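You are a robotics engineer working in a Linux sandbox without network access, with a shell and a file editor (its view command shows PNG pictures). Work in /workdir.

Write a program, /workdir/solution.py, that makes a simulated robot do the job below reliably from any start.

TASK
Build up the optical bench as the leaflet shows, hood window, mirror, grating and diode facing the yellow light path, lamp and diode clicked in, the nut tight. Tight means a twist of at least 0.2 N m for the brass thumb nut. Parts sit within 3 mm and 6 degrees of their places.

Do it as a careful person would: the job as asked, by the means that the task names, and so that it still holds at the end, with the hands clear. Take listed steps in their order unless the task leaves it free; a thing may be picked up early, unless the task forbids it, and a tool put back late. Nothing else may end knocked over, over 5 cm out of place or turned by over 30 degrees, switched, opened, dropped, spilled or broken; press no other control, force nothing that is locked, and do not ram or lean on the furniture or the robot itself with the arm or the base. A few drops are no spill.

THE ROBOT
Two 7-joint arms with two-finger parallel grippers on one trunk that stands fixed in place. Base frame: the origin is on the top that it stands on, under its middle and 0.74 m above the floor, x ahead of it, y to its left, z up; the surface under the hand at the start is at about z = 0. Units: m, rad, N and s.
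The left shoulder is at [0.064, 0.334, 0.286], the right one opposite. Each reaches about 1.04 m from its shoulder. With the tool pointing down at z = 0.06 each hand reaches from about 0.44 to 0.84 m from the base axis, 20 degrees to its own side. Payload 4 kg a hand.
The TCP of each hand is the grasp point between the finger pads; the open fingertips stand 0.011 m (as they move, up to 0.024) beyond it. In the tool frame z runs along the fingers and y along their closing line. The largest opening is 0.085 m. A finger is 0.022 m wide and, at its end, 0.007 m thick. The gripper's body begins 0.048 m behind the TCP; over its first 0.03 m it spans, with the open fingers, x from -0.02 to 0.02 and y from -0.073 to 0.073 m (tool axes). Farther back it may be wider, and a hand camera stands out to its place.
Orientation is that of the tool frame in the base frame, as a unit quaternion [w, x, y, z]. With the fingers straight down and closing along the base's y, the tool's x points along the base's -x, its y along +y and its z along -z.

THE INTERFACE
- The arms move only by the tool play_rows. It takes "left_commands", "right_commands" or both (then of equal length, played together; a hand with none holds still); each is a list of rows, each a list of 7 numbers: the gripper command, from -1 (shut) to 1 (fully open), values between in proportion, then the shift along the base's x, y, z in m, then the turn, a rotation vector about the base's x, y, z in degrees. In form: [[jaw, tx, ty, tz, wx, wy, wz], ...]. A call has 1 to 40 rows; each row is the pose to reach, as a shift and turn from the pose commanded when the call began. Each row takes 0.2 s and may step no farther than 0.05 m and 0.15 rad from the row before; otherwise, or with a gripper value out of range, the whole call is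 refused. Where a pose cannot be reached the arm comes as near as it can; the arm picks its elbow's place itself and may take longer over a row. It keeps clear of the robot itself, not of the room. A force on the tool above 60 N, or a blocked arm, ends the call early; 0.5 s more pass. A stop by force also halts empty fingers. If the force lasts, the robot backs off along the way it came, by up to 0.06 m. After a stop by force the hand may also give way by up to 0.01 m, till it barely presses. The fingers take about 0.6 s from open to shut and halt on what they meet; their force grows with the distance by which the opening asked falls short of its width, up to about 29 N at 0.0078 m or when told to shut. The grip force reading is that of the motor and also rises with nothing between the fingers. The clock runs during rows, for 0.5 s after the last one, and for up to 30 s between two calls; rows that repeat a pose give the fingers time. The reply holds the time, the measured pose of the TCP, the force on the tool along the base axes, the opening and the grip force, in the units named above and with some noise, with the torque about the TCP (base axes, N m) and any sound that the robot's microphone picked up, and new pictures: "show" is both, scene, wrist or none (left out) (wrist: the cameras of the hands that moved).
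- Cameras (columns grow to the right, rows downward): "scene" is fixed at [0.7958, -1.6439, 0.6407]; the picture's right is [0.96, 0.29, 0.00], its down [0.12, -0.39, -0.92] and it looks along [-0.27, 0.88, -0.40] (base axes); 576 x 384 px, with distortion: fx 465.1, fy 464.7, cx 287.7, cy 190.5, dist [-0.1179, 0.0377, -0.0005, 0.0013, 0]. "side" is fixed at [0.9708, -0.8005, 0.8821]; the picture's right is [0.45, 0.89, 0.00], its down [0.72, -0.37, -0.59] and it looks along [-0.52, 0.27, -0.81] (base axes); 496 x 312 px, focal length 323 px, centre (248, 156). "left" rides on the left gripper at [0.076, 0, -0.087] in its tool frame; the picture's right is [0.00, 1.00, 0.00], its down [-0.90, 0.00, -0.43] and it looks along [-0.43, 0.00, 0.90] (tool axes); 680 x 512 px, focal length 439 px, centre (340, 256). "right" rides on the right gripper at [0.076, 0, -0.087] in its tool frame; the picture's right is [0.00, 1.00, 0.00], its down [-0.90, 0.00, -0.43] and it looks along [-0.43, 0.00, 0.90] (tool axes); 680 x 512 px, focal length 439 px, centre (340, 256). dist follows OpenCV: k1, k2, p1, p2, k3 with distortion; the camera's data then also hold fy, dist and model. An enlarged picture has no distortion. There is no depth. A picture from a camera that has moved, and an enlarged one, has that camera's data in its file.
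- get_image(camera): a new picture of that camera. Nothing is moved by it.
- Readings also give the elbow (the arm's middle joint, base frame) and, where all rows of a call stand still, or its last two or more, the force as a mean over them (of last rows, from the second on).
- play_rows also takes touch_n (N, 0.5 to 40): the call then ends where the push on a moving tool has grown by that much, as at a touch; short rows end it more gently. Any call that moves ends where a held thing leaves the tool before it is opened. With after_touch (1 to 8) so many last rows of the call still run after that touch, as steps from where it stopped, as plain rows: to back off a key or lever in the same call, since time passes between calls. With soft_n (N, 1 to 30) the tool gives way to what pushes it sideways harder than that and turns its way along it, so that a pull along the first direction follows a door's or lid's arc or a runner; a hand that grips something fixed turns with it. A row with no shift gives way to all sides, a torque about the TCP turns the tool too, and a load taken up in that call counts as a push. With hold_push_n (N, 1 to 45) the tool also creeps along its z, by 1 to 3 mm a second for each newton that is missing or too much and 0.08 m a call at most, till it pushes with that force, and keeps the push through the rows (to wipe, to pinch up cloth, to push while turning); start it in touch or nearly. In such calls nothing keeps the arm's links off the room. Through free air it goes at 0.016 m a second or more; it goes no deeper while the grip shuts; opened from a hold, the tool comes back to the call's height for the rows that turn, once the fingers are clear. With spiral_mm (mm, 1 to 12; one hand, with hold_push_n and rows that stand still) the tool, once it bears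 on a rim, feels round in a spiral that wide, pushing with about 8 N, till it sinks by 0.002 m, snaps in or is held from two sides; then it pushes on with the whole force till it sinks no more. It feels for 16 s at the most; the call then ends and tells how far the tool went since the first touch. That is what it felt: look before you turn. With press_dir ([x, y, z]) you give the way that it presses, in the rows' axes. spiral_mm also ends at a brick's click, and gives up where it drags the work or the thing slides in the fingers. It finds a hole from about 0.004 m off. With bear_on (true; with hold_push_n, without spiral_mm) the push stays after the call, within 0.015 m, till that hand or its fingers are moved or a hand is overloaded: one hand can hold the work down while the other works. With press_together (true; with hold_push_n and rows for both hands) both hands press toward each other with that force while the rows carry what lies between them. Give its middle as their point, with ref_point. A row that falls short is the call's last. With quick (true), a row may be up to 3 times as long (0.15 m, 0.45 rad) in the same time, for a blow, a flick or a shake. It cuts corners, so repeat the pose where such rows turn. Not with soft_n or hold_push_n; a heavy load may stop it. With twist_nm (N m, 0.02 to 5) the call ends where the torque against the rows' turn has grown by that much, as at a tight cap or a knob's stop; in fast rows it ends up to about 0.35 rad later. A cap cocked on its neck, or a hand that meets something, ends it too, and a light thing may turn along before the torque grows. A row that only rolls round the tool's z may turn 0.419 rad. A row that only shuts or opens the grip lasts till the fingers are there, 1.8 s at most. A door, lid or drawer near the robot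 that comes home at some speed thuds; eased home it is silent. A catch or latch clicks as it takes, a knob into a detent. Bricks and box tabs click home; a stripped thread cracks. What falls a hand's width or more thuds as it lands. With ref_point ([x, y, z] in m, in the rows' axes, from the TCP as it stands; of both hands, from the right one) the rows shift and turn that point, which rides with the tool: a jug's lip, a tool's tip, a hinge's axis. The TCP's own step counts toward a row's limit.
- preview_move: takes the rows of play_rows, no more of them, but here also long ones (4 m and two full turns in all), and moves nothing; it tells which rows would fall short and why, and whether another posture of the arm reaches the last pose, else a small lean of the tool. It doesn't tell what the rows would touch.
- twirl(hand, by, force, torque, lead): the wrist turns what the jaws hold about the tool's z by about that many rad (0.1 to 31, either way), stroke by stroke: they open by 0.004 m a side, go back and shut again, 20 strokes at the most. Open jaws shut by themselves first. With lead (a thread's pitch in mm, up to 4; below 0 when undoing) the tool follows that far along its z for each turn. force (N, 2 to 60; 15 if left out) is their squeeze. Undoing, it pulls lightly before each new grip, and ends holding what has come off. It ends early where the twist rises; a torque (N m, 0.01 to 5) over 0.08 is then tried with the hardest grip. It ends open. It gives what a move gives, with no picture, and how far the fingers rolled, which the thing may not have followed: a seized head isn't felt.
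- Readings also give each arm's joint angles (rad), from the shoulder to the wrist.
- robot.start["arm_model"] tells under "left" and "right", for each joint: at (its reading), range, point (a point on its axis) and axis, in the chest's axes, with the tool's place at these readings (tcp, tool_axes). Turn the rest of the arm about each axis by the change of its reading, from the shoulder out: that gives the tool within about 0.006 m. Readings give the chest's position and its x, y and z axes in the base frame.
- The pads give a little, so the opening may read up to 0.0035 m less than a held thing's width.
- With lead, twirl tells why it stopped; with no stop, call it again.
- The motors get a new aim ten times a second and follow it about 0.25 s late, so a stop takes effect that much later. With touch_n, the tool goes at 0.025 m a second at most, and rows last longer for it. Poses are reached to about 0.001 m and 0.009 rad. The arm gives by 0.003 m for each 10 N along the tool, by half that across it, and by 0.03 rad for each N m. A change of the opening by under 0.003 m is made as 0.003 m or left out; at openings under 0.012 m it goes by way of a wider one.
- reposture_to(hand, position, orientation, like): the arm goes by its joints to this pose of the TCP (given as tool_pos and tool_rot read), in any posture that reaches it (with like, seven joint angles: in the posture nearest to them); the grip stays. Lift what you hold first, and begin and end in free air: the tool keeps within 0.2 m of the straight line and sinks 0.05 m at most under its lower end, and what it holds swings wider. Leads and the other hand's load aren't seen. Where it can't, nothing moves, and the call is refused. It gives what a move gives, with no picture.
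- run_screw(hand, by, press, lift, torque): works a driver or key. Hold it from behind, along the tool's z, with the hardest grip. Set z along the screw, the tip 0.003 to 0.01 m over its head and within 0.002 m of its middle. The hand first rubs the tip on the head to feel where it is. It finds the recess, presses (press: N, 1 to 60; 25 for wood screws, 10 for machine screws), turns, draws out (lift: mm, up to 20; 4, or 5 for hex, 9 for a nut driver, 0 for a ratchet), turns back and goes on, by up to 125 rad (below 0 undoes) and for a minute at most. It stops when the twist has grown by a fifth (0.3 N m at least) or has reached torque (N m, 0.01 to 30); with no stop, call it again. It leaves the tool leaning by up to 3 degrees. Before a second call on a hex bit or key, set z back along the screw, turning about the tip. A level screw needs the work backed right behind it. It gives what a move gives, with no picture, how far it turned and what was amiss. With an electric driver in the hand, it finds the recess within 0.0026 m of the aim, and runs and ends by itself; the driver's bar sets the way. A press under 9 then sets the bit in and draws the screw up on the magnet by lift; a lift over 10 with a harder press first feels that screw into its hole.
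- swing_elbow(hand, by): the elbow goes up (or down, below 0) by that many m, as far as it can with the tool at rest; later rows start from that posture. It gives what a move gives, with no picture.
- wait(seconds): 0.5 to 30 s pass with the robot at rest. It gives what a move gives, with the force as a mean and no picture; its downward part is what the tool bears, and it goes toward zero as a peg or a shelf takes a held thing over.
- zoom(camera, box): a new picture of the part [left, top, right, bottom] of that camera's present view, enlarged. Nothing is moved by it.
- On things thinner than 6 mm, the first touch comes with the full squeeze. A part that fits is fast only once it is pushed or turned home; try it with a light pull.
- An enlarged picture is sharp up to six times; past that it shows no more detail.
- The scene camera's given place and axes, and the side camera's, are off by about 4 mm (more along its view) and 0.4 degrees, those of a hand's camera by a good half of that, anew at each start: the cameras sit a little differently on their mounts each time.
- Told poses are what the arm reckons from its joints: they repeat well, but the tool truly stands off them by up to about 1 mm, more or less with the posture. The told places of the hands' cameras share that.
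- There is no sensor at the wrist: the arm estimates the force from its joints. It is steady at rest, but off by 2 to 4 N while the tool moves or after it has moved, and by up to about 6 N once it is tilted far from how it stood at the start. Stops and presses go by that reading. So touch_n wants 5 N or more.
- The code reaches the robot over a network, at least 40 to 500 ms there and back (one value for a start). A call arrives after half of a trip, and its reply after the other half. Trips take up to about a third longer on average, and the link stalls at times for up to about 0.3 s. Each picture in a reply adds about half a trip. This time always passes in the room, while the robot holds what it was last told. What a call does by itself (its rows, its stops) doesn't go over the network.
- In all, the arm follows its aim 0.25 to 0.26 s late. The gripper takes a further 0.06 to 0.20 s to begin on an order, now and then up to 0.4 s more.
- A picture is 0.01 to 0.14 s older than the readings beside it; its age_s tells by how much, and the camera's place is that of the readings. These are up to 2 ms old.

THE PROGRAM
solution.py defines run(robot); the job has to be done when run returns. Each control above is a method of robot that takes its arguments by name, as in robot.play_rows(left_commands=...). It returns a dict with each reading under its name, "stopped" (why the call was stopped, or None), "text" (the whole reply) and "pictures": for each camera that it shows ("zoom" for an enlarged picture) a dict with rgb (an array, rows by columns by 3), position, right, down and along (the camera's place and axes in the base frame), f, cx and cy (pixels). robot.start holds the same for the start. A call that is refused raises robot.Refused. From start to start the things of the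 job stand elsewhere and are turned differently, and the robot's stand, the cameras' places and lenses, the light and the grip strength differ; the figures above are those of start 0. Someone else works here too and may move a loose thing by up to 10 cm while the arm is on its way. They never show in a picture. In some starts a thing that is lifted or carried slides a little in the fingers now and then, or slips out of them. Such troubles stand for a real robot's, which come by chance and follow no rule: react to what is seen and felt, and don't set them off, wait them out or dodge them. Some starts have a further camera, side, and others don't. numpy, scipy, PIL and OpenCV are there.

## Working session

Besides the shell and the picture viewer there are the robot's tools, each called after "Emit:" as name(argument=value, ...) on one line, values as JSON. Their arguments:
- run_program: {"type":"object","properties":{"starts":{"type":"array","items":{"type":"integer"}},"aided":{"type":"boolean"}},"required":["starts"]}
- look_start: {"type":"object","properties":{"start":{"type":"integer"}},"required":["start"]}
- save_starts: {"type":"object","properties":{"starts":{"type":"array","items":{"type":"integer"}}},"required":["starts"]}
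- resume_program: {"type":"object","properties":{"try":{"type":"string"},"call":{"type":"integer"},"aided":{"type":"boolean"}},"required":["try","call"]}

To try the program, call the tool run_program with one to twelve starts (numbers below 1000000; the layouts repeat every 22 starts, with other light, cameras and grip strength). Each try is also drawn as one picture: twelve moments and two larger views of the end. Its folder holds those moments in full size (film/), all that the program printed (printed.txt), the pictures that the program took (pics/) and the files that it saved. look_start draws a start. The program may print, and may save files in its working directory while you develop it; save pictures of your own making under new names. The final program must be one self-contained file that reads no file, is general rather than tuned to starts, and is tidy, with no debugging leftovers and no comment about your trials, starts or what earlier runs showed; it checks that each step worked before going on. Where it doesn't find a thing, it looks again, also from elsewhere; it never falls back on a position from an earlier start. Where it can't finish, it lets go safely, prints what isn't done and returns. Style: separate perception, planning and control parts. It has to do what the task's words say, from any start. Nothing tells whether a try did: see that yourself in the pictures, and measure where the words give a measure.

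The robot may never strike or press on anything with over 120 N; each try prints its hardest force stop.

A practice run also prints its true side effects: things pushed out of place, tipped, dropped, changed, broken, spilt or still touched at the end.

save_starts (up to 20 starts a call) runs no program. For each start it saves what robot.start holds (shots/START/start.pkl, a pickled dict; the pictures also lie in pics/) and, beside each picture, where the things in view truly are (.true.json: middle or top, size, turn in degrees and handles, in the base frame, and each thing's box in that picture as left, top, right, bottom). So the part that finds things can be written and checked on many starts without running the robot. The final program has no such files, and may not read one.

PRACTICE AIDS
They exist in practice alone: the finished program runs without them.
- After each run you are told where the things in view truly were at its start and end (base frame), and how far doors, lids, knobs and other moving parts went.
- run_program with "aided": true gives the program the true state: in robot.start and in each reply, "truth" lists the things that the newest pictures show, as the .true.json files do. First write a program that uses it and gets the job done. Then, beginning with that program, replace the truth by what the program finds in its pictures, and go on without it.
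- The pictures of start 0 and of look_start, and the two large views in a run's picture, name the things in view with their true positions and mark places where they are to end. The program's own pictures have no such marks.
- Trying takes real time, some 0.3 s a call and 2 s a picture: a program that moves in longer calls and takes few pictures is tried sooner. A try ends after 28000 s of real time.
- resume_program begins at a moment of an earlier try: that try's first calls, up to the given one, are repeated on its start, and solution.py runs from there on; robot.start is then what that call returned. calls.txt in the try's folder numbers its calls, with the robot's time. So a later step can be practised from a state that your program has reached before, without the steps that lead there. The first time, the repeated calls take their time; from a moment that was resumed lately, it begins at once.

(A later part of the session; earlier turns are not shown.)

View /tmp/a.png

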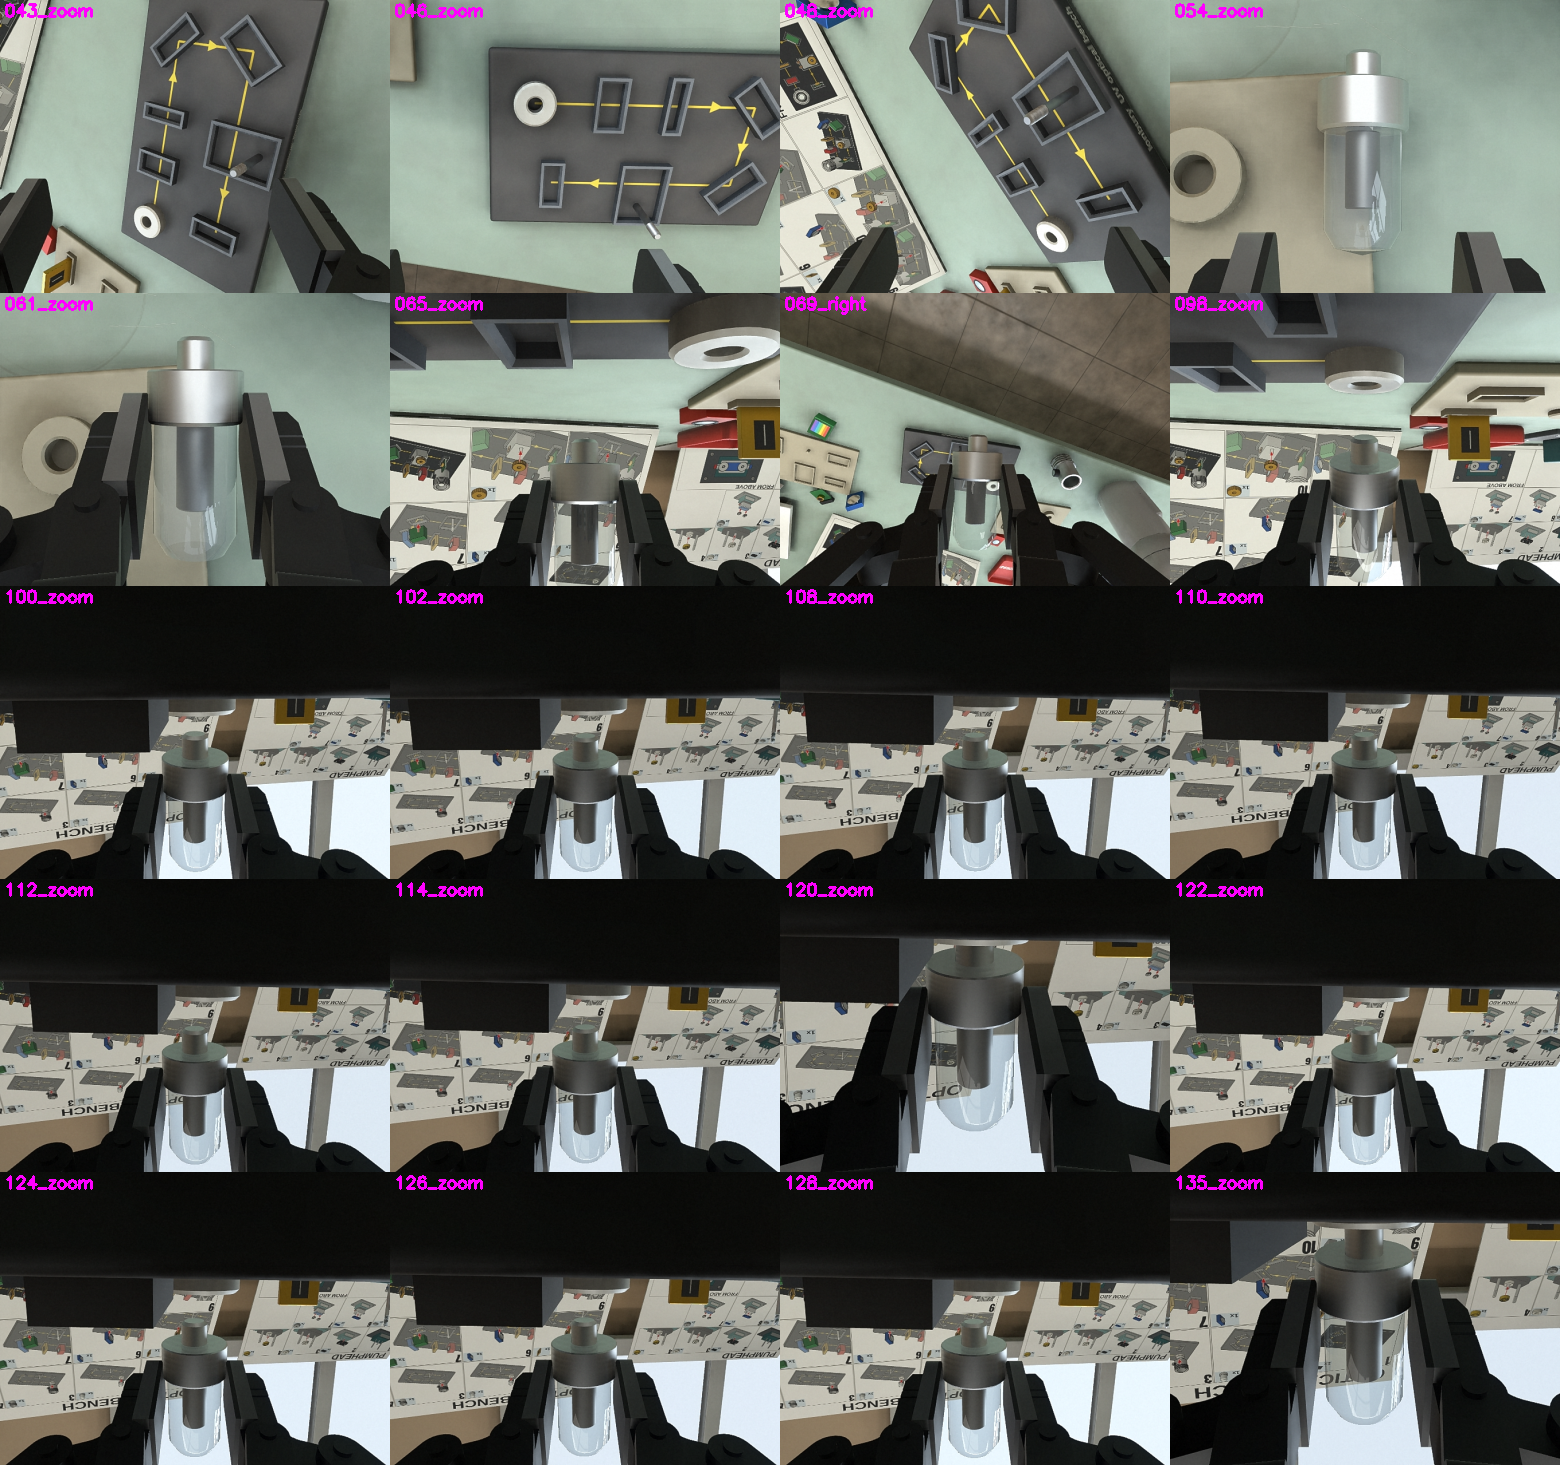

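```bash
cd /workdir && cmp solution.py dev/solution_030.py && echo identical && python3 -m py_compile solution.py && echo compiles && wc -l solution.py && grep -nE "open\(|truth|pickle|imwrite|imread|\.save\(|np\.load" solution.py | head -20
```

```text
identical
compiles
2681 solution.py
```

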